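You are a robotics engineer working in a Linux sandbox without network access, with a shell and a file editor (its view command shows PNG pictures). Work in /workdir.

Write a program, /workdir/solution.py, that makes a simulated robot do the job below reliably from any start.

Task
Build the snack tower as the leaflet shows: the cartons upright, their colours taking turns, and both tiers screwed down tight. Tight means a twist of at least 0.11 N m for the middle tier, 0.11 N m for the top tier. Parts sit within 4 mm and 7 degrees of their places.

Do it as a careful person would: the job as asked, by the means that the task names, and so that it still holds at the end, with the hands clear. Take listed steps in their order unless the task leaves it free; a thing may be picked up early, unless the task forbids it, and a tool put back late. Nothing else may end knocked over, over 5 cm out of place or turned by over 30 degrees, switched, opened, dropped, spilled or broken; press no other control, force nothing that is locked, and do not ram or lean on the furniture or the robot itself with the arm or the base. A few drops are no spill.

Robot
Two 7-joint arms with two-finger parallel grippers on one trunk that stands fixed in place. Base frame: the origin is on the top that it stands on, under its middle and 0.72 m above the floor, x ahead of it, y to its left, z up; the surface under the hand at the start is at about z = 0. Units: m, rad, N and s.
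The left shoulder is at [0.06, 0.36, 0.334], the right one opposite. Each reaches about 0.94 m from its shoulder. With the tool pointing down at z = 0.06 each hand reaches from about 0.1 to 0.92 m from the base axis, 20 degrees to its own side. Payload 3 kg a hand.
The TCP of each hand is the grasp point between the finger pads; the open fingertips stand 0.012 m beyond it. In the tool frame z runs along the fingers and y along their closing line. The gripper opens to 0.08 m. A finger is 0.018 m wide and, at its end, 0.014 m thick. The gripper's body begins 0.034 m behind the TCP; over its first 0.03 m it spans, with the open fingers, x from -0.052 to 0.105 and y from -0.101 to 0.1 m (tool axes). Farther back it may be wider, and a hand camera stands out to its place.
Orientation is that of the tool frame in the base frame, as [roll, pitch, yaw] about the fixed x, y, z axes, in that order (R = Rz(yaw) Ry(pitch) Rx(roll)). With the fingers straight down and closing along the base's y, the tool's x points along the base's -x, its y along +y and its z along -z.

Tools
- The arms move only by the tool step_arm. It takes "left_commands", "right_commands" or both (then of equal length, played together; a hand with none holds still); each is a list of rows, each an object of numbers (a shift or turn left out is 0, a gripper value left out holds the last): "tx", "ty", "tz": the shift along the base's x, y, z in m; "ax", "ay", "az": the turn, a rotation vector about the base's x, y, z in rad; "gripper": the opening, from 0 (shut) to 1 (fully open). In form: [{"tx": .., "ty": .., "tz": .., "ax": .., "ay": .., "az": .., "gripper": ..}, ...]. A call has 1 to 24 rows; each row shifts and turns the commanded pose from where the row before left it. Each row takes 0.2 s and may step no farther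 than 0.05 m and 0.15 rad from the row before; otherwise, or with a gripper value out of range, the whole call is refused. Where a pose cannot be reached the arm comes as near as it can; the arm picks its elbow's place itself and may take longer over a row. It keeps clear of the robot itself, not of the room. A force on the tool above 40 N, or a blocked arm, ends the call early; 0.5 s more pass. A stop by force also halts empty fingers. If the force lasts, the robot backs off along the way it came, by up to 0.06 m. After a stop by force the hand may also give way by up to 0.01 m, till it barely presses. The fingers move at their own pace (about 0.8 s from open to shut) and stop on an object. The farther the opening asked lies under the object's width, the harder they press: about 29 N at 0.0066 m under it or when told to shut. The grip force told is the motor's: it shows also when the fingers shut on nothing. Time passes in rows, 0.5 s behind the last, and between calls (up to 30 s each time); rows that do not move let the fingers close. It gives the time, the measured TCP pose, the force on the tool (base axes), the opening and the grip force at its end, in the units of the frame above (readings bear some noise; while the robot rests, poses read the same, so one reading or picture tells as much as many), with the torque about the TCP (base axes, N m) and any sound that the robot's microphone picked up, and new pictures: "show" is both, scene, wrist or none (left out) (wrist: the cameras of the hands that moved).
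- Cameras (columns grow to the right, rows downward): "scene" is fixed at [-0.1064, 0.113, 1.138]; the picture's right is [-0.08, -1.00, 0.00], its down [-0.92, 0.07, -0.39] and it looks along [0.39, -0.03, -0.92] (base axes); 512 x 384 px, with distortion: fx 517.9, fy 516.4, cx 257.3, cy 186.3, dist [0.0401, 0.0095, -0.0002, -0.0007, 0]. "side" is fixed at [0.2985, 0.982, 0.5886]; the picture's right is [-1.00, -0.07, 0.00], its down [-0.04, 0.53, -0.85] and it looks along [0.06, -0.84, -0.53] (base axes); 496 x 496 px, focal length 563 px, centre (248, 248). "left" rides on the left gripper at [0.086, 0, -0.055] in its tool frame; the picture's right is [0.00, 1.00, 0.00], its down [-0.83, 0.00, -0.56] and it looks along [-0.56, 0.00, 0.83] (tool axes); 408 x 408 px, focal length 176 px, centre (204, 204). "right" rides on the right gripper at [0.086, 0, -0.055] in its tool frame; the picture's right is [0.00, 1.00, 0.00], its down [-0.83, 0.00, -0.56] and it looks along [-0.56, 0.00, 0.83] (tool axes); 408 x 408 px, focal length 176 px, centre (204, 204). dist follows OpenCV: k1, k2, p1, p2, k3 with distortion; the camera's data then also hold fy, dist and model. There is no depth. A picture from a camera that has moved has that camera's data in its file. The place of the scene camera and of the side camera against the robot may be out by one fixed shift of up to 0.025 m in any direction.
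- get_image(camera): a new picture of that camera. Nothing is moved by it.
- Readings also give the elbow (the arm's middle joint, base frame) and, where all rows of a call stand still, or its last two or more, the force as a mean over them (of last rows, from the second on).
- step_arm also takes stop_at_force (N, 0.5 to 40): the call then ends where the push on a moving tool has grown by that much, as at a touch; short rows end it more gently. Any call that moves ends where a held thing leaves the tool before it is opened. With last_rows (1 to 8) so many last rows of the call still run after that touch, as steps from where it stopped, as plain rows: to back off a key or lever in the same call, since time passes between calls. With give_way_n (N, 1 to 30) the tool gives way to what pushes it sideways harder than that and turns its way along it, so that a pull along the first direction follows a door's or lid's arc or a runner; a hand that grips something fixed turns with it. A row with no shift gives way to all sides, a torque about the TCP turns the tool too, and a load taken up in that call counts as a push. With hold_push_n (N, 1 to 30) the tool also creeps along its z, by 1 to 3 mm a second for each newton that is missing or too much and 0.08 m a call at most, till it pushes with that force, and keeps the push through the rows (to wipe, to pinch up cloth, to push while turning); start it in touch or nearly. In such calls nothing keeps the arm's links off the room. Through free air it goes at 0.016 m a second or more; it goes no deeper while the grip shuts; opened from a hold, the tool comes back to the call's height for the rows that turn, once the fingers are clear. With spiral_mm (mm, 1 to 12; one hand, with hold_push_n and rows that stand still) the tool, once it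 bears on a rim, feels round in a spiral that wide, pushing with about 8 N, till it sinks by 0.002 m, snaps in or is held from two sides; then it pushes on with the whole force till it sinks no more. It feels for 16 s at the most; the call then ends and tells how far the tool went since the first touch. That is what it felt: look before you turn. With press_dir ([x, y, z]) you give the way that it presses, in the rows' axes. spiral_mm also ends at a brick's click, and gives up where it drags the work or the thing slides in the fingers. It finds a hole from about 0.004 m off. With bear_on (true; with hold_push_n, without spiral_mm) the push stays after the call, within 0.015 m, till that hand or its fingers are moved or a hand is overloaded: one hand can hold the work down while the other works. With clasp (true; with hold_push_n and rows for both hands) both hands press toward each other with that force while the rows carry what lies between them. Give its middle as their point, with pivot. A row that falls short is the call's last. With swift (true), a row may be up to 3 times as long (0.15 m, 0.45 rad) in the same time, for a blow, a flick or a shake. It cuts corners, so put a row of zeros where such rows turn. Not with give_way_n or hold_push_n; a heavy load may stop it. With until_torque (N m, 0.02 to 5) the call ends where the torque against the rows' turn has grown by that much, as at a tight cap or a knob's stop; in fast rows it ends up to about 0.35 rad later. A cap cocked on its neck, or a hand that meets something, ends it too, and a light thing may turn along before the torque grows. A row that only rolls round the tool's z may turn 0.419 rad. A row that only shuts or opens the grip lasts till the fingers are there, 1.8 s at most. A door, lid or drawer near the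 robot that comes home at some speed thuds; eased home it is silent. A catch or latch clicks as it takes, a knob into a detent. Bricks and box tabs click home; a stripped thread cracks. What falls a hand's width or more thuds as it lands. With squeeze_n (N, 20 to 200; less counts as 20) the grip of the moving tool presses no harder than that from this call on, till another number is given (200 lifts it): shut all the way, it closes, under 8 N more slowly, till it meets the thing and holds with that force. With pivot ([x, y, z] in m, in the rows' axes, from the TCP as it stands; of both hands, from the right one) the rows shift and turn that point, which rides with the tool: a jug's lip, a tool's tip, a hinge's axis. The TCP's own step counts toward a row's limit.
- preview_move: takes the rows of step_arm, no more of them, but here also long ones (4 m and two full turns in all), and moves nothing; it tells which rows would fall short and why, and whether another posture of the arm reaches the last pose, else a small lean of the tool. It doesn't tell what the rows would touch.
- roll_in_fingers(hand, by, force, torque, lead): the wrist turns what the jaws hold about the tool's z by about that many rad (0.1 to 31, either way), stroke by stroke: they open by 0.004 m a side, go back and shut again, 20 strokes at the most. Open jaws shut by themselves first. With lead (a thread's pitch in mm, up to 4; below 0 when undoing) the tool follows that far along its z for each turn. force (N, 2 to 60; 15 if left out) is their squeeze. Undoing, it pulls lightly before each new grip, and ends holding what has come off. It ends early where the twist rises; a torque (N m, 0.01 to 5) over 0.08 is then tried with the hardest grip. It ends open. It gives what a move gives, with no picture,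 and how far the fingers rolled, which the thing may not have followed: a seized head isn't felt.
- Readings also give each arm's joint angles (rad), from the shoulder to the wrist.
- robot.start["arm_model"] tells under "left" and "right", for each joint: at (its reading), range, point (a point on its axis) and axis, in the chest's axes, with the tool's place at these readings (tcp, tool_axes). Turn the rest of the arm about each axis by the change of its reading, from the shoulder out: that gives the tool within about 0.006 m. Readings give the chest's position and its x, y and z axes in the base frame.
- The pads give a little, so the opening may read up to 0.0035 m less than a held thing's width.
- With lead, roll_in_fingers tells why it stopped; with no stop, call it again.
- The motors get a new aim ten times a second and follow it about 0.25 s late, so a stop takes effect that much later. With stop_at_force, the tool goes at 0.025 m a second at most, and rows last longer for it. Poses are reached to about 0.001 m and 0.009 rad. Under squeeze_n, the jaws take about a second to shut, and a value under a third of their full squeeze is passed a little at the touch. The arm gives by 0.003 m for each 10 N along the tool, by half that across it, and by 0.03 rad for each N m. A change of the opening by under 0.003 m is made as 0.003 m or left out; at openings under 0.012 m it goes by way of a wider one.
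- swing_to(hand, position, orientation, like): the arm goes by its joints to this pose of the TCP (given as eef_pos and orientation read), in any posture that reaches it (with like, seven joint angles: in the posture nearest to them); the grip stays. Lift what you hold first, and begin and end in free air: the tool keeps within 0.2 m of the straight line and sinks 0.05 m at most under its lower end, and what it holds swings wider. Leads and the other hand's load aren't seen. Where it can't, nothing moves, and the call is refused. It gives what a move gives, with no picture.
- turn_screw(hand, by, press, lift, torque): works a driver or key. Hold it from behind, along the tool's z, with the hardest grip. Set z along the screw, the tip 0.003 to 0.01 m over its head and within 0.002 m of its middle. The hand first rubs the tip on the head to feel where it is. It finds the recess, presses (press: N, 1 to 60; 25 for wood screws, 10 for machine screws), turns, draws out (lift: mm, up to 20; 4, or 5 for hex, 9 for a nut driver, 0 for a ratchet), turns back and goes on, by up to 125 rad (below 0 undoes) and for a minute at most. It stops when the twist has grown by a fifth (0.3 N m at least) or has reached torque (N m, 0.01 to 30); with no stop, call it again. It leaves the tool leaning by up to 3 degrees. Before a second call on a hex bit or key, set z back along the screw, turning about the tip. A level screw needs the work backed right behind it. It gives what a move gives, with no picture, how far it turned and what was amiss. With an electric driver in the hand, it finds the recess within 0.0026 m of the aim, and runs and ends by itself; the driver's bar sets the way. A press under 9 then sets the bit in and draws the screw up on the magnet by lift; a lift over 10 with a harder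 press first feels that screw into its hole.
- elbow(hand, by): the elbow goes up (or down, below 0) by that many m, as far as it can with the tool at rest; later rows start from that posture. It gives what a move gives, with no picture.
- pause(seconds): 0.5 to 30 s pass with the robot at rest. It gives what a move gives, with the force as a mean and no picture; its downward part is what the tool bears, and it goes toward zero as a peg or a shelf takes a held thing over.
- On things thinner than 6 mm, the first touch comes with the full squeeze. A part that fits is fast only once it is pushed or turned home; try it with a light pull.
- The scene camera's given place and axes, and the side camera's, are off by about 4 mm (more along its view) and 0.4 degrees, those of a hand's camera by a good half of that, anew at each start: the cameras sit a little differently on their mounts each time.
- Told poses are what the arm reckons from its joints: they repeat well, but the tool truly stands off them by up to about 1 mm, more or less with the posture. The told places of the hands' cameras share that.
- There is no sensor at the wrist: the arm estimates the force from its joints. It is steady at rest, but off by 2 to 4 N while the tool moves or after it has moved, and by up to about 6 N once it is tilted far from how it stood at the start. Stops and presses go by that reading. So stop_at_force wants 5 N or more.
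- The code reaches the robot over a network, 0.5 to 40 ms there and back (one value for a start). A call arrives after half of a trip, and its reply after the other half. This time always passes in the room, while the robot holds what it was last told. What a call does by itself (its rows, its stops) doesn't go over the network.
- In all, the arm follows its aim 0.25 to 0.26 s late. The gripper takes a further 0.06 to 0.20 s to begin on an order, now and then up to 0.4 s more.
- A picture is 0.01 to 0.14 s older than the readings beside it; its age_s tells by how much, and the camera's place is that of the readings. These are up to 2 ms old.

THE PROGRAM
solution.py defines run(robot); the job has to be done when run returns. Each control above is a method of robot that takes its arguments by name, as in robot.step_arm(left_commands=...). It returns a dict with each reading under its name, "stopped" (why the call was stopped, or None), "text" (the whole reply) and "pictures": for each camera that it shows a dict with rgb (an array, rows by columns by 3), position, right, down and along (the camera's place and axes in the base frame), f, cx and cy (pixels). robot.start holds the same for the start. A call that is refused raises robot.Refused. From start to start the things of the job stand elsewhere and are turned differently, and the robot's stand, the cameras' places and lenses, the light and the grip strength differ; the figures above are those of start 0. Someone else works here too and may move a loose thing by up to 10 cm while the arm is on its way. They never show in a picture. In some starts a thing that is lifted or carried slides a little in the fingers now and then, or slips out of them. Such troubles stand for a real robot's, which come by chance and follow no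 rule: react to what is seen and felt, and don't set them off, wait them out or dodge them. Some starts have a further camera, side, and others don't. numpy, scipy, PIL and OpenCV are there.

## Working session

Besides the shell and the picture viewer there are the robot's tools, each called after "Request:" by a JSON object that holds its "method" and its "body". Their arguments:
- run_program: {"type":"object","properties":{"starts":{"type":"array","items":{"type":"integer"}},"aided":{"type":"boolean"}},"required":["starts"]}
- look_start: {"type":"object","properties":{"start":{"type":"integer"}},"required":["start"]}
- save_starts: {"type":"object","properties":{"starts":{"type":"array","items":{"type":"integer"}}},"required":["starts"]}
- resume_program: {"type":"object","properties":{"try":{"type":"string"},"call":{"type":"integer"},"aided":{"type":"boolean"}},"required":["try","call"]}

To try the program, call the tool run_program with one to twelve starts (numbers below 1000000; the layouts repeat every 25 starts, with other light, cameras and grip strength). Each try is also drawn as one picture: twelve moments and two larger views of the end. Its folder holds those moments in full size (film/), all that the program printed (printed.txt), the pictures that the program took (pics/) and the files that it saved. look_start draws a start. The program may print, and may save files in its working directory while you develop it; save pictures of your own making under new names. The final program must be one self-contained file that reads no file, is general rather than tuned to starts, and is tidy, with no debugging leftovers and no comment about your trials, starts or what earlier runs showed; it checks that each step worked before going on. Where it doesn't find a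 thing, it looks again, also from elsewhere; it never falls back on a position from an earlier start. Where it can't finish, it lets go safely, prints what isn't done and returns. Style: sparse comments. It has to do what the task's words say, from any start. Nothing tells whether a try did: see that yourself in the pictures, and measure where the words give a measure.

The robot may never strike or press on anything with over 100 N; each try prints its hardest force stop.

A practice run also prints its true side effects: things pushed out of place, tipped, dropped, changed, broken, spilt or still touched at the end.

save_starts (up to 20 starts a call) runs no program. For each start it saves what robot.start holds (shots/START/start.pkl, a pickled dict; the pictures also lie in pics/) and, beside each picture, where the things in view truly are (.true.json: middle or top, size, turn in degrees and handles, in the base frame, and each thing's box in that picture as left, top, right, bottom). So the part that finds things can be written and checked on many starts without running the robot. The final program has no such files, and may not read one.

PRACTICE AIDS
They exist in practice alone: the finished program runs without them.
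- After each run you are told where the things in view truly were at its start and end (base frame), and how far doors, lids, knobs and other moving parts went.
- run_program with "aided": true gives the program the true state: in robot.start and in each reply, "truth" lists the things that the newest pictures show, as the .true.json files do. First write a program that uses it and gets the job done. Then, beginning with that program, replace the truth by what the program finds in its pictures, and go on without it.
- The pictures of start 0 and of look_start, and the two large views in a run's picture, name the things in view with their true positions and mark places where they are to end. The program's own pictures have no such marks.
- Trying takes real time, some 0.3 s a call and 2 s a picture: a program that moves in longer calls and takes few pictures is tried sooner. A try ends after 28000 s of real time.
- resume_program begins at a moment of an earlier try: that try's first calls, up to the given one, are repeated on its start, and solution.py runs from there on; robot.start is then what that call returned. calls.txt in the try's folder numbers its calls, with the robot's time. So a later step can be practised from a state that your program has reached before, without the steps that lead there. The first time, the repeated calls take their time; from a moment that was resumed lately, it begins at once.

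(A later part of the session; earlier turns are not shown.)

```bash
cd /workdir && wc -l src/*.py && cat src/s7_scene.py
```

```text
   234 src/s1_geom.py
   141 src/s2_models.py
   175 src/s3_vision.py
   369 src/s4_find.py
   114 src/s5_arm.py
   353 src/s6_plan.py
   457 src/s7_scene.py
   105 src/s8_robot.py
   522 src/s9_job.py
  2470 total


# ---------------------------------------------------------------- the scene and what to do next

COUNTS = {'base': 1, 'hoop': 1, 'middle': 1, 'top': 1, 'holder': 1, 'parts board': 1, 'carton board': 1,
          'leaflet': 1, 'teal': 3, 'red': 3, 'pink': 2, 'yellow': 2, 'lollipop': 3, 'side table': 1}
# The parts of a step, what carries them, their seats on it, and how far above a seat they enter and are let go.
Step = namedtuple('Step', 'kinds carrier seats entry release')
STEPS = (Step(('red', 'teal'), 'base', raised(BASE_POCKETS, BIG[2] / 2), POCKET_DEPTH, 0.0),
         Step(('hoop',), 'base', around(6) @ at(z=0.032) @ rz(np.pi), 0.076, 0.0745),
         Step(('middle',), 'base', at(z=[BASE_SEAT]), SCREW, 0.0045),
         Step(('pink', 'yellow'), 'middle', raised(MIDDLE_POCKETS, SMALL[2] / 2), POCKET_DEPTH, 0.0),
         Step(('top',), 'middle', at(z=[MIDDLE_SEAT]), SCREW, 0.0045),
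         Step(('lollipop',), 'top', raised(HOLES, STICK - HOLE_DEPTH), HOLE_DEPTH, 0.007))
STEP_OF = {kind: step for step in STEPS for kind in step.kinds}
FLOORS = {'base': 0.0, 'middle': BASE_SEAT, 'top': BASE_SEAT + MIDDLE_SEAT}


def merged(things):
    """One shape of several things, in the frame of the first."""
    shape, edges, count = Shape(things[0].shape.solids), [], 0
    for thing in things:
        T, e = inv(things[0].T) @ thing.T, thing.shape.edges.copy()
        e['p'], e['owner'] = apply(T, e['p']), e['owner'] + count
        for name in ('tangent', 'a', 'b'):
            e[name] = e[name] @ axes(T).T
        edges.append(e)
        count += len(thing.shape.solids)
    shape.solids, shape.edges = moved(solids_of(things), inv(things[0].T)), np.concatenate(edges)
    shape.radius = norm(shape.edges['p']).max() + HEAD
    return shape


class Scene:
    def __init__(self):
        self.things, self.mishaps = [], []

    def of(self, *kinds):
        return [thing for thing in self.things if thing.kind in kinds]

    def tower(self):
        return self.of('base') + [thing for thing in self.things if thing.seated]

    def loose(self, kinds=STEP_OF):
        return [thing for thing in self.of(*kinds) if not thing.seated and not thing.doubted]

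    def in_doubt(self):
        return [thing for thing in self.things if thing.doubted]

    def missing(self):
        counts = {kind: count - sum(not thing.doubted for thing in self.of(kind)) for kind, count in COUNTS.items()}
        return {kind: count for kind, count in counts.items() if count}

    def undone(self, kind):
        return COUNTS[kind] - sum(thing.seated and thing.tight for thing in self.of(kind))

    def step(self):
        return next((step for step in STEPS if any(map(self.undone, step.kinds))), None)

    def due(self):
        return [thing for thing in self.of(*self.step().kinds) if not (thing.seated and thing.tight)] if self.step() else []

    def start_afresh(self):
        self.mishaps = []
        for thing in self.things:
            thing.times_set_aside = 0
        for thing in self.due():
            thing.doubted, thing.views = True, []

    def solids(self, *without):
        return solids_of([thing for thing in self.things if thing not in without and not thing.doubted])

    def left_edge(self):
        if self.of('side table'):
            return self.of('side table')[0].T[1, 3]
        ys = [thing.T[1, 3] for thing in self.things]
        return (max(ys) + min(ys) + TABLE_WIDTH) / 2

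    def obstacles(self, *without):
        """What a hand has to keep clear of; lollipops in their holes give way a little."""
        things = [grown(thing.solids, -0.003 * (thing.seated and thing.kind == 'lollipop'))
                  for thing in self.things if thing not in without]
        return join(room_solids(self.left_edge()), *things)

    def ground(self, points):
        height = np.zeros(points.shape[:-1])
        for board in self.of('parts board', 'carton board'):
            local = np.abs((points - pos(board.T)) @ axes(board.T))
            height = np.maximum(height, BOARD * (local < board.shape.solids['half'][0])[..., :2].all(-1))
        return height

    # Keeping up with the pictures

    def candidates(self, kind, wanted, views):
        others, height = self.solids(), 0.07 * (1 + sum(thing.kind in FLOORS for thing in self.tower()))
        if kind in CARTONS or kind == 'lollipop':
            return find_painted(kind, wanted, views, others, max(height, 0.14), self.free_seats(kind))
        if kind == 'hoop':
            return [find_hoop(views, others, self.free_seats(kind))]
        return [(find_round if kind in FLOORS else find_straight)(kind, views, others)]

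    def find_missing(self, views, held=None):
        if len(self.tower()) > 1 and any(thing.doubted and thing.kind in FLOORS for thing in self.tower()):
            self.find_tower(views, outline_matches('base', views, join(), 0, [0], count=1)[0] @ around(60))
        for kind, wanted in self.missing().items():
            for thing in self.candidates(kind, wanted, views):
                if thing.quality > (0.45 if thing.shape.radius < 0.15 else 0.25):
                    stale = sorted((old for old in self.of(kind) if old.doubted), key=lambda old: norm(pos(old.T - thing.T)))
                    for old in stale[:1]:
                        thing.times_set_aside = old.times_set_aside
                        if norm(pos(old.T - thing.T)) < 0.005:
                            thing.false_alarms, thing.turned, thing.tight = old.false_alarms + 1, old.turned, old.tight
                    self.things = [old for old in self.things if old not in stale[:1]] + [thing]
        for thing in [thing for kind in STEP_OF for thing in self.loose([kind]) if thing is not held]:
            self.read_print(thing)
            self.try_seat(thing)

    def read_print(self, thing):
        if thing.kind in CARTONS:
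            evidence = print_evidence(thing, thing.views, self.solids(thing)) + thing.right_way_up
            thing.T, thing.right_way_up = thing.T @ ry(np.pi * (evidence < 0)), min(abs(evidence), 0.15)

    def find_tower(self, views, guesses):
        tower = self.tower()
        shape, others = merged(tower), self.solids(*tower)
        views = best_views(views, pos(guesses[0]), 3)
        T = max((fit_pose(shape, T, views, others, (4, 2), weight=LEVEL) for T in guesses), key=lambda fit: fit[1])[0]
        T, quality = fit_pose(shape, T, views, others, weight=LEVEL)
        if quality > 0.45:
            self.set_pose(tower[0], T)
            for thing in tower:
                thing.doubted, thing.views = False, list(views)

    def settle_tier(self, tier, view):
        """Finds how a tier and the tower under it are turned after the screwing."""
        seat = STEP_OF[tier.kind].seats[0]
        tier.seated, tier.views, tier.T = False, [view], self.carrier(tier.kind).T @ seat
        self.find_tower([view], self.of('base')[0].T @ rz(np.arange(-40, 11, 5) * DEG))
        for _ in range(2):
            tier.T = with_best_heading(tier)
            self.refine(tier, view)
        tier.seated, tier.T = True, placed(level(tier.T), pos(self.carrier(tier.kind).T @ seat))

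    def check(self, view, *without):
        """Doubts the things that a new view should show but doesn't."""
        for thing in self.things:
            lost = thing.doubted and not thing.views
            if lost or thing in without or thing.shape.radius > 0.15 or norm(pos(thing.T - view.T)) > 0.38:
                continue
            others = self.solids(thing)
            if len(open_edges(view, thing.shape, thing.T, others, 9999)['p']) > 0.2 * len(thing.shape.edges):
                quality = fit_pose(thing.shape, thing.T, [view], others, (4, 2), weight=spread_of(0.001, 0.03))[1]
                thing.false_alarms += thing.doubted and quality >= 0.55
                thing.doubted = quality < (0.55 if thing.doubted else 0.3 / 2 ** thing.false_alarms)
                thing.views = thing.views[-5:] + [view] * (quality > 0.45)

    def resting_poses(self, thing, views):
        """A thing's pose put down on what is close under it; at a board's edge that is either of two levels."""
        main, ray = thing.solids[:1 + (thing.kind in FLOORS)], unit(pos(thing.T - views[-1].T))
        floors = np.unique(self.ground(pos(thing.T) + 0.008 * around(4)[:, :3, 0]))
        gaps = (main['T'][:, 2, 3] - extent(main, UP[None, None])[:, 0]).min() - floors
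        gap = min([*gaps] + [off[2] for off in pos(thing.T - self.free_seats(thing.kind)) if norm(off) < 0.008], key=abs)
        if len(gaps) > 1 and len(views) > 2 and abs(gap) < 0.005 and ray[2] < -0.5:
            return at(*np.outer(ray / ray[2], -gaps)) @ thing.T
        return [raised(thing.T, -gap)] if abs(gap) < 0.0035 else []

    def refine(self, thing, view=None):
        """Fits a thing to its views, to the latest alone if it has shifted since the others."""
        def fit(views, windows):
            if thing in self.tower():
                prior = raised(thing.T, FLOORS[thing.kind] - thing.T[2, 3])
                return fit_pose(thing.shape, thing.T, views, others, windows, prior, LEVEL)
            fits = [fit_pose(thing.shape, T, views, others, windows, T, spread_of((0.02, 0.02, 0.0005), 0.05))
                    for T in self.resting_poses(thing, views)]
            fits = fits or [fit_pose(thing.shape, thing.T, views, others, windows, thing.T, spread_of(0.005, 0.1))]
            return max(fits, key=lambda found: found[1])

        others = self.solids(thing)
        if view:
            shown, facing = (len(open_edges(view, thing.shape, thing.T, solids, 9999)['p']) for solids in (others, join()))
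            if shown < max(20, 0.07 * len(thing.shape.edges)):
                return
            T, quality = fit([view], (7, 4, 2.5, 1.5))
            if shown < 0.7 * facing and 0.15 < quality < 0.55:
                return
            thing.doubted = quality < 0.4
            if thing.doubted:
                return
            thing.views = [old for old in thing.views if old is not view][-3:] + [view]
            if differ(T, thing.T, 0.0025, 0.08):
                common = fit(thing.views, (4, 2.5, 1.5))[0]
                if fit_pose(thing.shape, common, [view], others, (1.5,), weight=spread_of(0.0003, 0.005))[1] > quality - 0.07:
                    T = common
                else:
                    thing.views = [view]
            self.set_pose(thing, T)
        T, thing.quality = fit(thing.views, (2.5, 1.5, 1.5))
        self.set_pose(thing, T)
        if thing.kind == 'hoop':
            thing.T = with_best_heading(thing)

    def set_pose(self, thing, T):
        if thing in self.tower():
            shift = raised(level(T), FLOORS[thing.kind] - T[2, 3]) @ inv(thing.T)
            for part in self.tower():
                part.T = shift @ part.T
        else:
            thing.T = level(T) if thing.kind not in CARTONS and lean(T) < 2 * DEG else T

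    # Seats

    def carrier(self, kind):
        return self.of(STEP_OF[kind].carrier)[0]

    def free_seats(self, kind):
        """The seats that a kind of part may take next: colours take turns, and the bow goes before a red carton."""
        step = STEP_OF.get(kind)
        if not step or not any(thing.kind == step.carrier for thing in self.tower()):
            return np.zeros((0, 4, 4))
        seats = self.carrier(kind).T @ step.seats
        free = np.ones(len(seats), bool)
        for thing in self.tower():
            apart = np.arange(len(seats)) - norm(pos(seats @ at(y=-0.06 * (kind == 'hoop')) - thing.T)).argmin()
            if thing.kind in step.kinds:
                free &= (apart != 0) & ((kind not in CARTONS) | (apart % 2 == (thing.kind != kind)))
            if (kind, thing.kind) == ('hoop', 'red'):
                free &= apart % 2 == 0
        return seats[free]

    def try_seat(self, thing):
        for seat in self.free_seats(thing.kind):
            error = inv(seat) @ thing.T
            turned = thing.kind in CARTONS and abs(error[1, 0]) > 0.11
            high = error[2, 3] - 0.005 * (thing.kind in TIERS)
            if norm(pos(error)[:2]) < (0.007 if thing.kind == 'lollipop' else 0.0045) and -0.008 < high < 0.004:
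                if lean(error) < (10 if thing.kind == 'lollipop' else 6) * DEG and not turned:
                    thing.seated, thing.T = True, seat @ rz(heading(error) * (thing.kind not in CARTONS))

    # Choosing a move

    def station(self, thing, grasps, poses, plays, costs=0.0, without=()):
        return Station(thing.kind, grasps, poses, self.obstacles(thing, *without), plays, costs, self.mishaps)

    def source(self, thing, T=None, without=()):
        T = thing.T if T is None else T
        if thing.kind == 'lollipop':
            return self.station(thing, lollipop_grasps(T, self.ground), T[None], PICK_PLAY, without=without)
        return self.station(thing, GRASPS[thing.kind], alike(thing.kind, T), PICK_PLAY, without=without)

    def grasp_cost(self, thing, T=None, without=(), most=7):
        source = self.source(thing, T, without)
        move = best_move(thing, source, source, most)
        return move.cost if move else np.inf

    def to_seat(self, thing, source, most=np.inf):
        seats = self.free_seats(thing.kind)
        seats = seats[clearance(moved(thing.shape.solids, seats), self.solids(thing, *self.tower())) > 0.001]
        if STEP_OF[thing.kind] is not self.step() or not len(seats):
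            return None
        G, poses = source.grasps['T'], alike(thing.kind, raised(seats, STEP_OF[thing.kind].release))
        if thing.kind in TIERS:
            costs = np.where(G[:, 2, 2] < -0.997, 0, np.inf)
        elif thing.kind == 'lollipop':
            # A hand keeps to its own side and begins with the far hole.
            leftward = poses[:, 1, :3] @ G[:, :3, 2].T + 100 * (poses[:, 1, 3:] - poses[:, 1, 3].mean())
            costs = np.where(unsure(source.grasps), np.inf, [leftward - leftward.min(), leftward.max() - leftward])
        else:
            # The foot has to show in the hand's camera.
            costs = 2 * np.maximum(G[:, 2, 0], 0) + np.where(G[:, 2, 0] > 0.6, np.inf, 0)
        move = best_move(thing, source, self.station(thing, source.grasps, poses, PUT_PLAY, costs), most)
        return move and move._replace(purpose='seat')

    def regrip(self, tier):
        grasps = GRASPS[tier.kind][GRASPS[tier.kind]['T'][:, 2, 2] < -0.997]
        station = self.station(tier, grasps, alike(tier.kind, tier.T), PICK_PLAY)
        move = best_move(tier, station, station)
        return move and move._replace(purpose='tighten')

    def free_spots(self, thing, count=7):
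        span = 0.05 if thing.kind == 'lollipop' else thing.shape.radius
        spots = np.stack(mesh(np.arange(0.22, 0.6, 0.02), self.left_edge() - np.arange(0.12, TABLE_WIDTH - 0.15, 0.02), [0]), 1)
        heights = self.ground(spots[:, None] + (span + 0.004) * around(12)[:, :3, 0])
        spots = (spots + heights[:, :1] * UP)[np.ptp(heights, axis=1) == 0]
        others = self.obstacles(thing, *self.of('parts board', 'carton board', 'side table'))[1:]
        room = clearance(moved(drum(span, 0, 0.12), at(*spots.T)), others, 0.09)
        radius = np.min([norm((spots - pos(T))[:, :2]) for T in SHOULDER.values()], 0)
        costs = 15 * (0.09 - room) + norm(spots - pos(thing.T)) + 10 * np.maximum(0.33 - radius, 0)
        costs, chosen = costs + 50 * (room < 0.005), []
        for k in np.argsort(costs):
            if len(chosen) < count and (norm(spots[chosen] - spots[k]) > 0.09).all():
                chosen.append(k)
        return spots[chosen], np.where(costs < 50, costs, np.inf)[chosen]

    def rests(self, thing, grasps, upright=False):
        """A station of poses at free spots; lying ones cost more where the hand can't lean over their top end."""
        stances = [np.eye(4)]
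        if thing.kind in CARTONS:
            stances += [] if upright else list(rx(np.pi / 2) @ around(4))
            stances = [raised(T, np.abs(T[2, :3]) @ CARTONS[thing.kind] / 2) for T in stances]
        if thing.kind == 'lollipop':
            rolls = rz(np.arctan2(thing.T[2, 1], -thing.T[2, 0])) @ around(36 if len(grasps) < 3 else 1)
            stances = [at(0.02, 0, HEAD + drop) @ ry(82.2 * DEG) @ roll for drop in (0, 0.003) for roll in rolls]
        spots, costs = self.free_spots(thing)
        poses = (at(*spots.T)[:, None, None] @ around(12)[:, None] @ np.array(stances)).reshape(-1, 4, 4)
        leaning = at(*pos(poses).T) @ rz(np.arctan2(poses[:, 1, 2], poses[:, 0, 2])) @ at(0.03, 0, 0.03) @ ry(0.8) @ DOWN
        hemmed_in = clearance(moved(join(SHUT_HAND[6:], ball((0, 0, -0.24), 0.1)), leaning), self.obstacles(thing)) < 0.003
        reach = np.min([np.abs(norm(pos(leaning @ inv(FLANGE) - T)) - 0.5) for T in SHOULDER.values()], 0)
        costs = np.repeat(costs, 12 * len(stances)) + (lean(poses) > 1) * (3 + 4 * hemmed_in + 15 * np.maximum(reach - 0.1, 0))
        return self.station(thing, grasps, poses, PUT_PLAY, costs[:, None])

    def aside(self, thing, source):
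        """A move to a free spot, if possible to one from which the thing can go on toward its seat."""
        target, moves = self.rests(thing, source.grasps), []
        while len(moves) < 6 and (move := best_move(thing, source, target)):
            onward = self.source(thing, move.end.T)
            if STEP_OF[thing.kind] is not self.step() or self.to_seat(thing, onward, 4.5):
                return move
            moves.append((move, onward))
            target.ban(move.end.T)
        for move, onward in moves:
            if best_move(thing, onward, self.rests(thing, onward.grasps, upright=True)):
                return move
        return moves[0][0] if moves else None

    def turn(self, carton):
        """Fingers set askew round a carton, which turn it to suit the hand as they shut."""
        found, grasps = [], GRASPS[carton.kind]
        for T, angle in itertools.product(alike(carton.kind, carton.T), np.array([12, -12, 24, -24, 34, -34]) * DEG):
            tools = T @ grasps['T']
            about = at(*pos(tools).T) @ rz(angle) @ at(*-pos(tools).T)
            askew = grasps.copy()
            askew['T'], askew['spare'], askew['cost'] = inv(carton.T) @ about @ tools, 0.039 * abs(angle), grasps['cost'] + abs(angle)
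            fingers = hand_at(askew['T'], askew['width'] + askew['spare'] + 2 * PUSH_PLAY[0])
            room = clearance(moved(carton.shape.solids, raised(inv(about) @ T, 0.002)), self.obstacles(carton))
            found.append(askew[(np.abs(tools[:, 2, 1]) < 0.2) & (room > -0.003) & (clearance(fingers, carton.shape.solids) > 0.002)])
        station = self.station(carton, np.concatenate(found), carton.T[None], PUSH_PLAY)
        move = best_move(carton, station, station, 9) if len(station.grasps) else None
        return move and move._replace(purpose='turn')

    def way_to_room(self, thing):
        """Places round a thing, and from each how far it would have to slide to where a hand fits over it."""
        reach, solids = np.arange(-50, 51) * 0.005, join(self.obstacles(thing), *FOOT.values())
        shifts = at(*mesh(reach, reach))
        free = clearance(moved(thing.solids[:1], raised(shifts, 0.002)), solids, 0.001) > -0.003
        places, source = pos(shifts @ thing.T), self.source(thing)
        tools, grasps = (source.poses[:, None] @ source.grasps['T']).reshape(-1, 4, 4), np.tile(source.grasps, len(source.poses))
        tried = free & (np.arange(len(free)) % 8 == 0) & np.all([norm(places - pos(T)) > 0.39 for T in SHOULDER.values()], 0)
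        left = np.full(len(free), 0.4)
        for k in np.argsort(grasps['cost'] + 100 * grasps['spare'] + 10 * tools[:, 2, 2] - 100 * tools[:, 2, 3])[:8]:
            hands = hand_at(shifts[tried] @ tools[k], np.full(tried.sum(), grasps['width'][k] + 0.008))
            left[np.flatnonzero(tried)[clearance(hands, solids, 0.003) > 0.002]] = 0
        steps = -0.005 * np.hypot(*np.mgrid[-1:2, -1:2])
        for _ in range(80):
            left = np.where(free, ndimage.grey_erosion(left.reshape(len(reach), -1), structure=steps).ravel(), 0.4)
        return places[free], left[free]

    def push(self, thing):
        """A straight push with shut fingers to where the thing is easier to grasp, or on the way there."""
        best, lengths = Move(thing, None, None, 25), np.arange(1, 21) * 0.01
        places, left = self.way_to_room(thing)
        fans = (rz(np.arctan2(thing.T[1, 2], thing.T[0, 2])) @ around(24))[:, None] @ rz(np.array([0, 3, -3, 6, -6]) * DEG)
        for fan in fans[5:20] if thing.kind == 'lollipop' else fans:
            poses = fan[:, None] @ at(lengths) @ inv(fan)[:, None] @ thing.T
            room = np.array([clearance(moved(thing.shape.solids[:1], raised(T, 0.002)), self.obstacles(thing)) for T in poses])
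            runs = np.cumprod(room > -np.minimum(0.05 * lengths, 0.003) - 0.001, 1).sum(1)
            way, poses, stops = fan[runs.argmax()], poses[runs.argmax()], [k for k in (2, 4, 7, 11, 15, 19) if k < runs.max()]
            pushers = pusher_poses(thing, way, self.ground(pos(thing.T))) if stops else []
            source = len(pushers) and self.station(thing, pushers, thing.T[None], PUSH_PLAY)
            if not source or not best_move(thing, source, source):
                continue
            for k in stops:
                move = best_move(thing, source, self.station(thing, pushers, poses[k:k + 1], PUSH_PLAY), best.cost - 15 * lengths[k])
                if move and source.spaces[HANDS.index(move.end.hand)].line(move.start.q, move.end.tool, SHUT_HAND) is not None:
                    cost = move.cost + 15 * lengths[k] + 60 * max(min(0.16, thing.T[0, 3]) - poses[k, 0, 3], 0)
                    further = left[norm(places - pos(poses[k])).argmin()]
                    cost += min(self.grasp_cost(thing, poses[k], most=min(7, best.cost - cost)), 8 + 30 * further)
                    best = min(best, move._replace(cost=cost, purpose='push'), key=lambda move: move.cost)
        return best if best.start else None

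    def roll(self, lollipop):
        """A stroke over the head that rolls it round the stick's end, toward where it is easier to grasp."""
        T, best = lollipop.T, Move(lollipop, None, None, 30)
        end = at(*pos(T @ at(z=-STICK)))
        for sense in (1, -1):
            way = rz(np.arctan2(T[1, 2], T[0, 2]) + sense * 96 * DEG)
            poses, to_go = end @ rz(sense * 0.11 * np.arange(1, 15)) @ inv(end) @ T, np.inf
            room = clearance(moved(lollipop.shape.solids[:1], raised(poses, 0.003)), self.obstacles(lollipop))
            for k, rolled in enumerate(poses[np.minimum.accumulate(room) > -0.001][1::2]):
                lying = raised(rolled, self.ground(pos(rolled)) + HEAD - rolled[2, 3])
                to_go = min(to_go, 1.5 * k + self.grasp_cost(lollipop, lying, most=min(7, to_go - 1.5 * k)))
            for slant in np.array([0, 15, -15, 30, -30, 40, 52]) * DEG:
                rollers, extra = roller_poses(T, way @ ry(slant)), to_go + 4 * abs(slant)
                strokes = at(*pos(way @ ry(slant / 2) @ at([0, 0.03])).T)
                ends = [self.station(lollipop, rollers, stroke @ T[None], PUSH_PLAY) for stroke in strokes]
                if move := best_move(lollipop, *ends, best.cost - extra):
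                    best = move._replace(cost=move.cost + extra, purpose='roll')
        return best if best.start else None

    def way_out(self, lollipop):
        """A frame on the ground under a lollipop's stick, its x across the stick and toward the freer side."""
        T, spot = lollipop.T, pos(lollipop.T @ at(z=-0.032))
        ways = at(*spot[:2], self.ground(spot)) @ rz(np.arctan2(T[1, 2], T[0, 2]) + np.array([100, -100]) * DEG)
        return ways[clearance(moved(ball((0.05, 0, 0.05), 0), ways), join(self.obstacles(lollipop), *FOOT.values()), 0.1).argmax()]

    def rake(self, lollipop):
        """A move that sets another lollipop's stick behind this one's, where the fingers can't get."""
        over, beside = mesh(np.arange(0, 46, 15) * DEG, np.arange(-30, 31, 15) * DEG)
        poses = alike('lollipop', self.way_out(lollipop) @ at(-0.008 - 0.01 * over, 0, 0.002) @ ry(over) @ rx(beside) @ at(z=STICK))
        moves = []
        for other in [other for other in self.of('lollipop') if other is not lollipop]:
            source = self.source(other)
            blocked_poses = clearance(moved(other.shape.solids, raised(poses, 0.002)), self.solids(other)) < 0.001
            costs = np.where(blocked_poses[:, None] | unsure(source.grasps), np.inf, lean(poses)[:, None] + 2 * other.seated)
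            moves.append(best_move(other, source, self.station(other, source.grasps, poses, PUT_PLAY, costs)))
        move = min(filter(None, moves), key=lambda move: move.cost, default=None)
        return move and move._replace(purpose='rake', stroke=0.055 * self.way_out(lollipop)[:3, 0])

    def burden(self, thing):
        """How much of the other loose things lies or leans on this one."""
        others = [other for other in self.loose() if other is not thing]
        covered = clearance(moved(thing.shape.solids, raised(thing.T, np.array([0.01, 0.03]))), solids_of(others)).min() < -0.003
        slanted = [other for other in others if other.kind in CARTONS and np.abs(other.T[2, :3]).max() < 0.99]
        return 9 * covered + 2 * (clearance(thing.solids[None], solids_of(slanted))[0] < 0.003)

    def next_move(self):
        due = sorted(self.due(), key=self.burden)
        if due[0].seated:
            return self.regrip(due[0])
        sources = {thing: self.source(thing) for thing in due}
        moves = [self.to_seat(thing, sources[thing]) for thing in due]
        best = min(filter(None, moves), default=None,
                   key=lambda move: move.cost + self.burden(move.thing) - 1.5 * (lean(move.thing.T) > 0.5))
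        if best and best.cost + self.burden(best.thing) < 6.5:
            return best
        for thing in due:
            if self.burden(thing) < 9 and np.isfinite(self.grasp_cost(thing)) and thing.times_set_aside < 2:
                if move := self.aside(thing, sources[thing]):
                    return move
        return best or next(filter(None, map(self.make_room, due)), None)

    def make_room(self, thing):
        """A move that frees a thing: of a neighbour if those are what is in the way, else of the thing where it lies."""
        def clear_away(others):
            return next(filter(None, (self.aside(other, self.source(other)) for other in others)), None)

        hemmed_in = self.burden(thing) >= 9 or not np.isfinite(self.grasp_cost(thing))
        around_it = thing.solids if hemmed_in else solids_of(self.tower())
        gaps = {other: clearance(around_it[None], other.solids, 0.1)[0] for other in self.loose() if other is not thing}
        near, move = [other for other in sorted(gaps, key=gaps.get) if gaps[other] < 0.1 and other.times_set_aside < 3], None
        if np.isfinite(self.grasp_cost(thing, without=near)):
            move = clear_away(sorted(near, key=lambda other: np.isinf(self.grasp_cost(thing, without=[other]))))
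        if hemmed_in and thing.kind == 'lollipop' and thing.T[2, 3] < 0.04:
            move = move or self.roll(thing) or self.rake(thing)
        if hemmed_in:
            move = move or clear_away(other for other in near if gaps[other] < 0.02)
            move = move or thing.kind in CARTONS and self.turn(thing) or self.push(thing) or clear_away(near)
        return move or clear_away([thing])
```

```bash
cd /workdir && cat src/s8_robot.py src/s9_job.py | head -420
```

```text
# ---------------------------------------------------------------- driving the robot

class Setback(Exception):
    """A step went otherwise than planned; the job goes on from what is seen next."""


class Refusal(Setback):
    """A move could not be made."""


class Arms:
    def __init__(self, robot):
        self.robot, self.reading = robot, dict(robot.start)
        self.bias = {hand: np.zeros(6) for hand in HANDS}
        self.skew = {hand: np.eye(4) for hand in HANDS}

    def call(self, name, **arguments):
        try:
            reply = getattr(self.robot, name)(**arguments)
        except self.robot.Refused as refusal:
            raise Refusal(f'{name} was refused: {refusal}') from None
        self.reading.update(reply)
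        return reply.get('stopped')

    def play(self, hand, rows, **options):
        return self.call('step_arm', **{f'{hand}_commands': rows}, **options)

    def q(self, hand):
        return np.array(self.reading[f'{hand}_joint angles'])

    def width(self, hand):
        return self.reading[f'{hand}_width']

    def told(self, hand):
        roll, pitch, yaw = self.reading[f'{hand}_orientation']
        return at(*self.reading[f'{hand}_eef_pos']) @ rz(yaw) @ ry(pitch) @ rx(roll)

    def tool(self, hand):
        """The tool's pose as its camera's data have it."""
        return nudged(self.told(hand), self.bias[hand])

    def picture(self, hand):
        self.call('get_image', camera=hand)
        picture, other = self.reading['pictures'][hand], OTHER[hand]
        blockers = join(moved(grown(hand_solids(self.width(hand))[:6], 0.002), self.tool(hand)), *FOOT.values(),
                        arm_solids(other, self.q(other)[None], hand_solids(self.width(other)))[0])
        view = View(picture, blockers, self.skew[hand])
        self.bias[hand] = offset(view.tool, self.told(hand))
        return picture, view

    def step(self, goals, shift, spin=0.1, **options):
        """Straight moves of one hand or both in rows of at most that size; tells why they stopped, if they did."""
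        ways = {hand: offset(goal, self.tool(hand)) for hand, goal in goals.items()}
        count = max(int(max(norm(way[:3]) / shift, norm(way[3:]) / spin)) + 1 for way in ways.values())
        for left in range(count, 0, -24):
            rows = {f'{hand}_commands': [row(way / count)] * min(left, 24) for hand, way in ways.items()}
            if stopped := self.call('step_arm', **rows, **options):
                return stopped
        return None

    def feel(self, hand, start, goal, force=6.0):
        """Gets onto the line between two poses and creeps along it till its end or a touch; gives the way left."""
        way, direction = offset(goal, self.tool(hand)), unit(pos(goal - start))
        along = np.r_[direction * (way[:3] @ direction), 0, 0, 0]
        count = int(np.clip(norm(along) / 0.0028 + 1, 1, 22))
        rows = [row((way - along) / 2)] * 2 + [row(along / count)] * count
        self.play(hand, rows, stop_at_force=force)
        return pos(goal - self.tool(hand)) @ direction

    def grip(self, hand, width, squeeze=20):
        if width == 0 or abs(width - self.width(hand)) > 0.001:
            self.play(hand, [{'gripper': float(np.clip(width / 0.08, 0, 1))}], squeeze_n=squeeze)

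    def swing(self, hand, q, start=None):
        """Goes to a posture by the joints, in pieces that stay near a straight line and that the robot accepts."""
        start = self.q(hand) if start is None else start
        if np.abs(q - self.q(hand)).max() < 0.004:
            return None
        path = pos(tool_at(hand, np.linspace(start, q, 13)))
        bulge, sag = norm(path - np.linspace(path[0], path[-1], 13)).max(), path[::12, 2].min() - path[:, 2].min()
        if bulge < 0.15 and sag < 0.035:
            with contextlib.suppress(Refusal):
                return self.swing_at_once(hand, q)
        if np.abs(q - start).max() < 0.25:
            return self.arrive(hand, tool_at(hand, q), self.step({hand: tool_at(hand, q)}, 0.012))
        self.swing(hand, (start + q) / 2, start)
        return self.swing(hand, q, (start + q) / 2)

    def swing_at_once(self, hand, q):
        T = nudged(tool_at(hand, q), -self.bias[hand])
        angles = np.array([np.arctan2(T[2, 1], T[2, 2]), -np.arcsin(np.clip(T[2, 0], -1, 1)), heading(T)])
        stopped = self.call('swing_to', hand=hand, position=pos(T).tolist(), orientation=angles.tolist(), like=q.tolist())
        self.arrive(hand, tool_at(hand, q), stopped)

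    def arrive(self, hand, T, stopped):
        if stopped:
            raise Setback(stopped)
        if norm(pos(T - self.tool(hand))) > 0.01:
            raise Refusal('a swing fell short')


def row(step):
    return dict(zip(('tx', 'ty', 'tz', 'ax', 'ay', 'az'), map(float, step)))


# ---------------------------------------------------------------- the job

# Places over the table (x, y, z, yaw and tilt in degrees) from which both hands take their first look.
SURVEY = {'left': [(0.36, 0.52, 0.25, -25, 15), (0.48, 0.45, 0.27, -100, 15), (0.46, 0.27, 0.27, -170, 8),
                   (0.38, 0.33, 0.25, -85, 25), (0.32, 0.17, 0.25, 0, 17), (0.45, 0.10, 0.27, 70, 17)],
          'right': [(0.33, -0.02, 0.25, 20, 15), (0.46, -0.10, 0.27, 95, 15), (0.45, -0.22, 0.27, 165, 5),
                    (0.42, -0.28, 0.27, 90, 0), (0.39, -0.30, 0.25, 5, 17), (0.36, -0.31, 0.23, -60, 25)]}
# How freely things other than cartons turn about the tool's axes between the pads.
SWAY = {'hoop': (0.05, 0.08, 0.03), 'middle': (0.02, 0.1, 0.2), 'top': (0.02, 0.1, 0.2)}
# The hoop's way over the cartons, far side first: its middle's shift from the hand, its rise and its dip.
HOOKING = ((0.016, 0.03, 12), (0.016, 0, 12), (0.004, 0, 12), (0, 0, 5), (0, -0.006, 3))
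THREAD_TURN, TWIST = 6 * np.pi, 0.3
SLIPPED = 'left the tool'
MOST_MOVES = 260
NAMES = {**{kind: f'{kind} carton' for kind in CARTONS}, **{kind: f'{kind} tier (screwed tight)' for kind in TIERS}}


class Job:
    def __init__(self, robot):
        self.arms, self.scene = Arms(robot), Scene()
        self.hand, self.aim = 'left', None
        self.held = self.hold = self.settled_hold = self.grasp = None
        self.misses, self.bumped = 0, False

    # Moving

    def carried(self, hand):
        load = moved(self.held.shape.solids, self.hold) if self.held and hand == self.hand else join()
        return join(hand_at(np.eye(4), self.arms.width(hand)), load)

    def route(self, hand, q):
        space = Space(hand, self.scene.obstacles(self.held), self.arms.q(OTHER[hand]))
        if space.room(self.arms.q(hand)[None], self.carried(hand))[0] < 0.002:
            self.back_off(space)
        way = space.route(self.arms.q(hand), q, self.carried(hand))
        try:
            if way is None:
                raise Refusal('no free way')
            for via in way:
                self.arms.swing(hand, via)
        except Refusal:
            self.back_off(space)
            raise

    def back_off(self, space):
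        """Moves a hand a little way up, to the side on which there is most room, if that leaves it any."""
        def room(T):
            return space.room(eased(hand, self.arms.q(hand), T)[None], self.carried(hand), 0.08)[0]

        hand, shifts = space.hand, 0.04 * UP + 0.03 * np.vstack([0 * UP, around(6)[:, :3, 0]])
        tool = self.arms.tool(hand)
        goal = max(at(*shifts.T) @ tool, key=room)
        if room(goal) > min(room(tool), 0.01) and goal[2, 3] < 0.55:
            self.arms.step({hand: goal}, 0.005, stop_at_force=20)

    def park(self, hand):
        q = self.arms.q(hand)
        if np.abs(q - PARKED)[:6].max() > 0.15:
            self.route(hand, np.r_[PARKED[:6], np.clip(q[6], -1.8, 0.3)])

    def travel(self, hand, q):
        try:
            self.park(OTHER[hand])
        except Refusal:
            self.park(hand)
            self.park(OTHER[hand])
        self.hand = hand
        self.route(hand, q)

    def travel_to_any(self, options):
        for hand, q in itertools.islice(options, 4):
            with contextlib.suppress(Refusal):
                self.travel(hand, q)
                break

    def descend(self, visit, T):
        """Goes down to a pose close to a visit's, slowly enough to stop at a touch."""
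        arms, hand, above = self.arms, self.hand, self.arms.tool(self.hand)
        path = follow(hand, visit.q, T)
        q = eased(hand, visit.q, T) if path is None else path[-1]
        if follow(hand, arms.q(hand), T) is not None:
            if stopped := arms.step({hand: T}, 0.005, 0.05, stop_at_force=14):
                arms.step({hand: above}, 0.012)
                raise Setback(stopped)
        if np.abs(arms.q(hand) - q).max() > 0.25 or differ(arms.tool(hand), T, 0.003, 0.03):
            arms.swing(hand, q)

    def let_go(self, visit):
        self.arms.grip(self.hand, visit.opening)
        self.held = None
        self.arms.step({self.hand: self.arms.tool(self.hand) @ visit.back}, 0.012)
        self.arms.swing(self.hand, np.r_[visit.empty_hover[:6], visit.empty_hover[6] + self.arms.q(self.hand)[6] - visit.q[6]]
                        if visit.kind in TIERS else visit.empty_hover)

    # Looking

    def survey(self):
        shots = {hand: [] for hand in HANDS}
        for places in zip(*SURVEY.values()):
            goals = [at(x, y, z) @ rz(yaw * DEG) @ ry(tilt * DEG) @ DOWN for x, y, z, yaw, tilt in places]
            self.arms.step(dict(zip(SURVEY, goals)), 0.08, 0.25, swift=True)
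            for hand in HANDS:
                shots[hand].append(self.arms.picture(hand))
        views = {hand: [view for _, view in shots[hand]] for hand in HANDS}
        every = views['left'] + views['right']
        for hand in HANDS:
            self.calibrate(hand, camera_skew([picture for picture, _ in shots[hand]], self.arms.width(hand)), views[hand])
        self.scene.find_missing(every)
        small = [thing for thing in self.scene.things if thing.shape.radius < 0.15]
        for hand in HANDS * 2:
            self.calibrate(hand, inv(MOUNT) @ camera_twist(small, views[hand]) @ MOUNT @ self.arms.skew[hand], views[hand])
        for thing in small:
            if not thing.seated:
                self.scene.refine(thing)
        self.scene.things = [thing for thing in self.scene.things if thing.quality > 0.55 or thing not in small]
        self.scene.find_missing(every)
        with contextlib.suppress(Setback):
            self.park('right')
            self.search(every, 9)

    def calibrate(self, hand, skew, views):
        self.arms.skew[hand] = skew
        for view in views:
            view.T = view.tool @ MOUNT @ skew

    def look(self, target=None, hand=None):
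        """Takes a picture, checks the scene against it and measures the held thing and a target."""
        view = self.arms.picture(hand or self.hand)[1]
        if self.held:
            self.held.T = self.arms.tool(self.hand) @ self.hold
            if self.held.kind != 'lollipop':
                self.measure_hold(view)
                view.blockers = join(view.blockers, grown(self.held.solids, 0.002))
        if target:
            self.scene.refine(target, view)
        self.scene.check(view, self.held, target)
        return view

    def expect_no_change(self, changed=False):
        if changed or self.scene.in_doubt():
            raise Setback('things are not where they were')

    def look_at(self, points, weights, views):
        hands = [self.hand] if self.held else [self.hand, OTHER[self.hand]]
        carried = {hand: self.carried(hand) for hand in hands}
        self.travel_to_any(outlooks(self.scene.obstacles(self.held), carried, points, weights, views))
        return self.look()

    def search(self, views, most):
        """Looks from ever other places, first where things were last, till none is missing."""
        scene = self.scene
        table = np.stack(mesh(np.arange(0.12, 0.66, 0.06), scene.left_edge() - np.arange(0.03, TABLE_WIDTH, 0.06), [0.02]), 1)
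        for _ in range(most):
            if not scene.missing():
                break
            lost = np.array([pos(raised(thing.T, 0.01)) for thing in scene.things if thing.doubted]).reshape(-1, 3)
            near = np.exp(-0.5 * (norm((table[:, None] - lost)[..., :2]) / 0.08) ** 2).sum(1)
            views = views + [self.look_at(np.vstack([table, lost]), np.r_[near + 0.01, np.full(len(lost), 5)], views)]
            if len(views) >= 3:
                scene.find_missing(views, self.held)
            if len(lost) and not scene.in_doubt():
                break
        scene.things = [thing for thing in scene.things if not thing.doubted or thing.seated or thing.kind not in STEP_OF]
        for thing in scene.things:
            thing.doubted = False

    def measure_hold(self, view):
        """Finds how the thing sits in the fingers: as it did, unless the picture clearly shows it slid."""
        def fit(shape, T, shift, spin):
            to_base = np.kron(np.eye(2), axes(view.tool))
            weight = to_base @ spread_of((shift, 0.0005, shift), np.minimum(spin, sway)) @ to_base.T
            return fit_pose(shape, T, [view], others, (6, 4, 2.5, 1.5)[2 * (shift < 0.001):], T, weight) + (shape,)

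        def merit(found):
            if thing.kind not in CARTONS:
                return found[1]
            slide = inv(view.tool) @ found[0] @ inv(self.settled_hold)
            return outline_share(shape, found[0], view, others) - 10 * norm(pos(slide)) - lean(slide) / 4 - (found[1] < 0.3)

        thing, others, before = self.held, self.scene.solids(self.held), view.tool @ self.settled_hold
        sway = SWAY.get(thing.kind, (0.01, 0.1, 0.015))
        shapes = [thing.shape]
        if thing.kind == 'hoop':
            shapes = [squashed(thing.shape, inv(self.settled_hold), share) for share in np.linspace(0.68, 1, 21)]
        T, quality, shape = max((fit(shape, before, 0.0007, 0.02) for shape in shapes), key=lambda found: found[1])
        guesses = [T, view.tool @ self.hold]
        if quality < (0.7 if thing.kind in CARTONS else 0.55):
            x, z, pitch = mesh([-0.006, 0, 0.006], [-0.006, 0, 0.006, 0.012], np.arange(-36, 37, 9) * DEG)
            guesses += list(view.tool @ at(x, 0, z) @ ry(pitch) @ self.settled_hold)
        slid = max((fit(shape, guess, 0.003, 0.2) for guess in guesses), key=merit)
        if slid[1] > 0.38 and merit(slid) > merit((T, quality)) + 0.09:
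            T, quality = slid[:2]
            self.settled_hold = inv(view.tool) @ T
        thing.T, thing.quality = T if quality > 0.25 else before, quality
        self.hold = inv(view.tool) @ thing.T
        if thing.kind == 'hoop' and quality < 0.35:
            self.lose_held()
            raise Setback('the hoop is not in the hand')

    def lose_held(self):
        thing, self.held = self.held, None
        thing.T = placed(thing.T, pos(self.arms.tool(self.hand) @ self.hold) * (1, 1, 0) + 0.02 * UP)
        thing.doubted, thing.views, thing.right_way_up = True, [], 0.0

    # Handling

    def approach(self, thing, visit):
        """Brings the open fingers round a thing, looking twice on the way; gives the pose aimed at."""
        planned, self.aim = thing.T, (visit.hand, visit.tool)

        def aim():
            self.look(thing)
            self.expect_no_change(differ(thing.T, planned, 0.005, 0.12))
            spin = rz(offset(thing.T, planned)[5] * (thing.kind in CARTONS or thing.kind == 'lollipop'))
            T = at(*pos(thing.T)) @ spin @ at(*-pos(planned)) @ visit.tool
            if clearance(hand_at(T[None], [visit.opening]), self.scene.obstacles(thing))[0] < 0:
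                raise Setback('no room for the fingers')
            return T

        self.travel(visit.hand, visit.empty_hover)
        self.arms.grip(self.hand, visit.opening)
        self.descend(visit, aim() @ visit.back)
        T = aim()
        for _ in range(2):
            if self.arms.feel(self.hand, T @ visit.back, T) < 0.003:
                return T
        self.let_go(visit)
        thing.doubted = True
        raise Setback('the fingers met something')

    def close_on(self, thing, visit):
        gap = HOOP_GAP * (thing.kind == 'hoop')
        self.arms.grip(self.hand, gap, squeeze=200 if gap else 20)
        width = max(visit.grasp['width'], gap)
        if not max(width - 0.005, 0.001) < self.arms.width(self.hand) < width + 0.003 + visit.grasp['spare']:
            thing.doubted, thing.seated = True, False
            self.let_go(visit)
            raise Setback('the grasp missed')

    def pick(self, move):
        thing, visit, grasp = move.thing, move.start, move.start.grasp.copy()
        grasp['T'], thing.seated = inv(thing.T) @ visit.tool, False
        T = self.approach(thing, visit)
        self.close_on(thing, visit)
        tool = self.arms.tool(self.hand)
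        self.held, self.grasp, self.misses = thing, grasp, 0
        self.hold = self.settled_hold = at(*pos(inv(tool) @ T) * (1, 0, 1)) @ inv(grasp['T'])
        if thing.kind == 'hoop':
            tool = dipped(raised(tool, 0.001), tool, thing.T, -CANT)
            self.arms.step({self.hand: tool}, 0.01, 0.03)
        if stopped := self.arms.step({self.hand: raised(tool, visit.lift)}, 0.01):
            raise Setback(stopped)
        self.arms.swing(self.hand, visit.laden_hover)
        self.look()

    def plan_put(self):
        grasps = np.array([self.grasp, self.grasp])
        grasps['T'][0], grasps['cost'] = inv(self.hold), (0, 1)
        source = InHand(self.hand, grasps[:2 - differ(self.hold @ self.grasp['T'], np.eye(4), 0.003, 0.1)])
        return self.scene.to_seat(self.held, source, 7 - self.misses ** 2 / 7) or self.scene.aside(self.held, source)

    def put(self, move):
        thing, visit, step = move.thing, move.end, STEP_OF[move.thing.kind]
        carrier = self.scene.carrier(thing.kind) if move.purpose == 'seat' else None
        planned, self.aim = carrier and carrier.T, (visit.hand, visit.tool)
        trial = rz(2.4 * self.misses)[:3, 0] * 0.0005 * max(self.misses - 1, 0)

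        def aim():
            self.look(carrier)
            goal = carrier.T @ inv(planned) @ visit.T if carrier else visit.T
            if thing.kind not in CARTONS:
                goal = goal @ rz(heading(inv(goal) @ visit.tool @ self.hold))
            self.expect_no_change(differ(goal @ inv(self.hold), visit.tool, 0.007, 0.17))
            return at(*trial) @ raised(goal, 0.0007) @ inv(self.hold)

        self.travel(self.hand, visit.laden_hover)
        self.descend(visit, raised(aim(), visit.lift))
        entry = (step.entry - step.release if carrier else 0) + 0.005
        T = aim()
        if carrier and thing.kind == 'hoop':
            self.hook(T @ self.hold)
        elif not self.arms.step({self.hand: raised(T, entry)}, 0.006):
            self.arms.feel(self.hand, raised(T, entry), T)
        self.look()
        short = max((thing.T - visit.T)[2, 3], (self.arms.tool(self.hand) - T)[2, 3] * (thing.kind != 'hoop'))
        if short > 0.0045 or lean(inv(visit.T) @ thing.T) > 0.17:
            self.misses += 1
            if carrier or self.misses < 10:
                self.arms.step({self.hand: raised(T, visit.lift)}, 0.01)
                raise Setback('it did not go in')
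        if carrier and thing.kind in TIERS:
            self.held, thing.seated = None, True
            return self.screw(thing, visit)
        thing.T = raised(placed(thing.T, pos(T @ self.hold)), visit.T[2, 3] - (T @ self.hold)[2, 3] - (step.release if carrier else 0))
        thing.views, thing.times_set_aside = [], thing.times_set_aside + (not carrier)
        thing.T = level(thing.T) if carrier else thing.T
        self.let_go(visit)
        return self.confirm_seat(thing, self.hand) if carrier else self.look(thing)

    def watch(self, visit, hole):
        """Holds a lollipop well above a hole and measures with the other hand's camera how it hangs there."""
        def look():
            arms.call('pause', seconds=0.5)
            seen = self.look(hand=watcher)
            self.expect_no_change()
            return seen

        arms, hand, watcher = self.arms, self.hand, OTHER[self.hand]
        high = eased(hand, visit.q, raised(visit.tool, hole[2] + STICK + 0.074 - visit.T[2, 3]))
        shown = raised(tool_at(hand, high), -0.012)
        arm = arm_solids(hand, np.array([visit.q, high, visit.laden_hover]), hand_at(np.eye(4), visit.opening))
        marks = np.vstack([hole + 0.002 * UP, apply(shown @ self.hold, np.outer([-STICK, -0.035, -HEAD], UP))])
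        self.travel(hand, visit.laden_hover)
```

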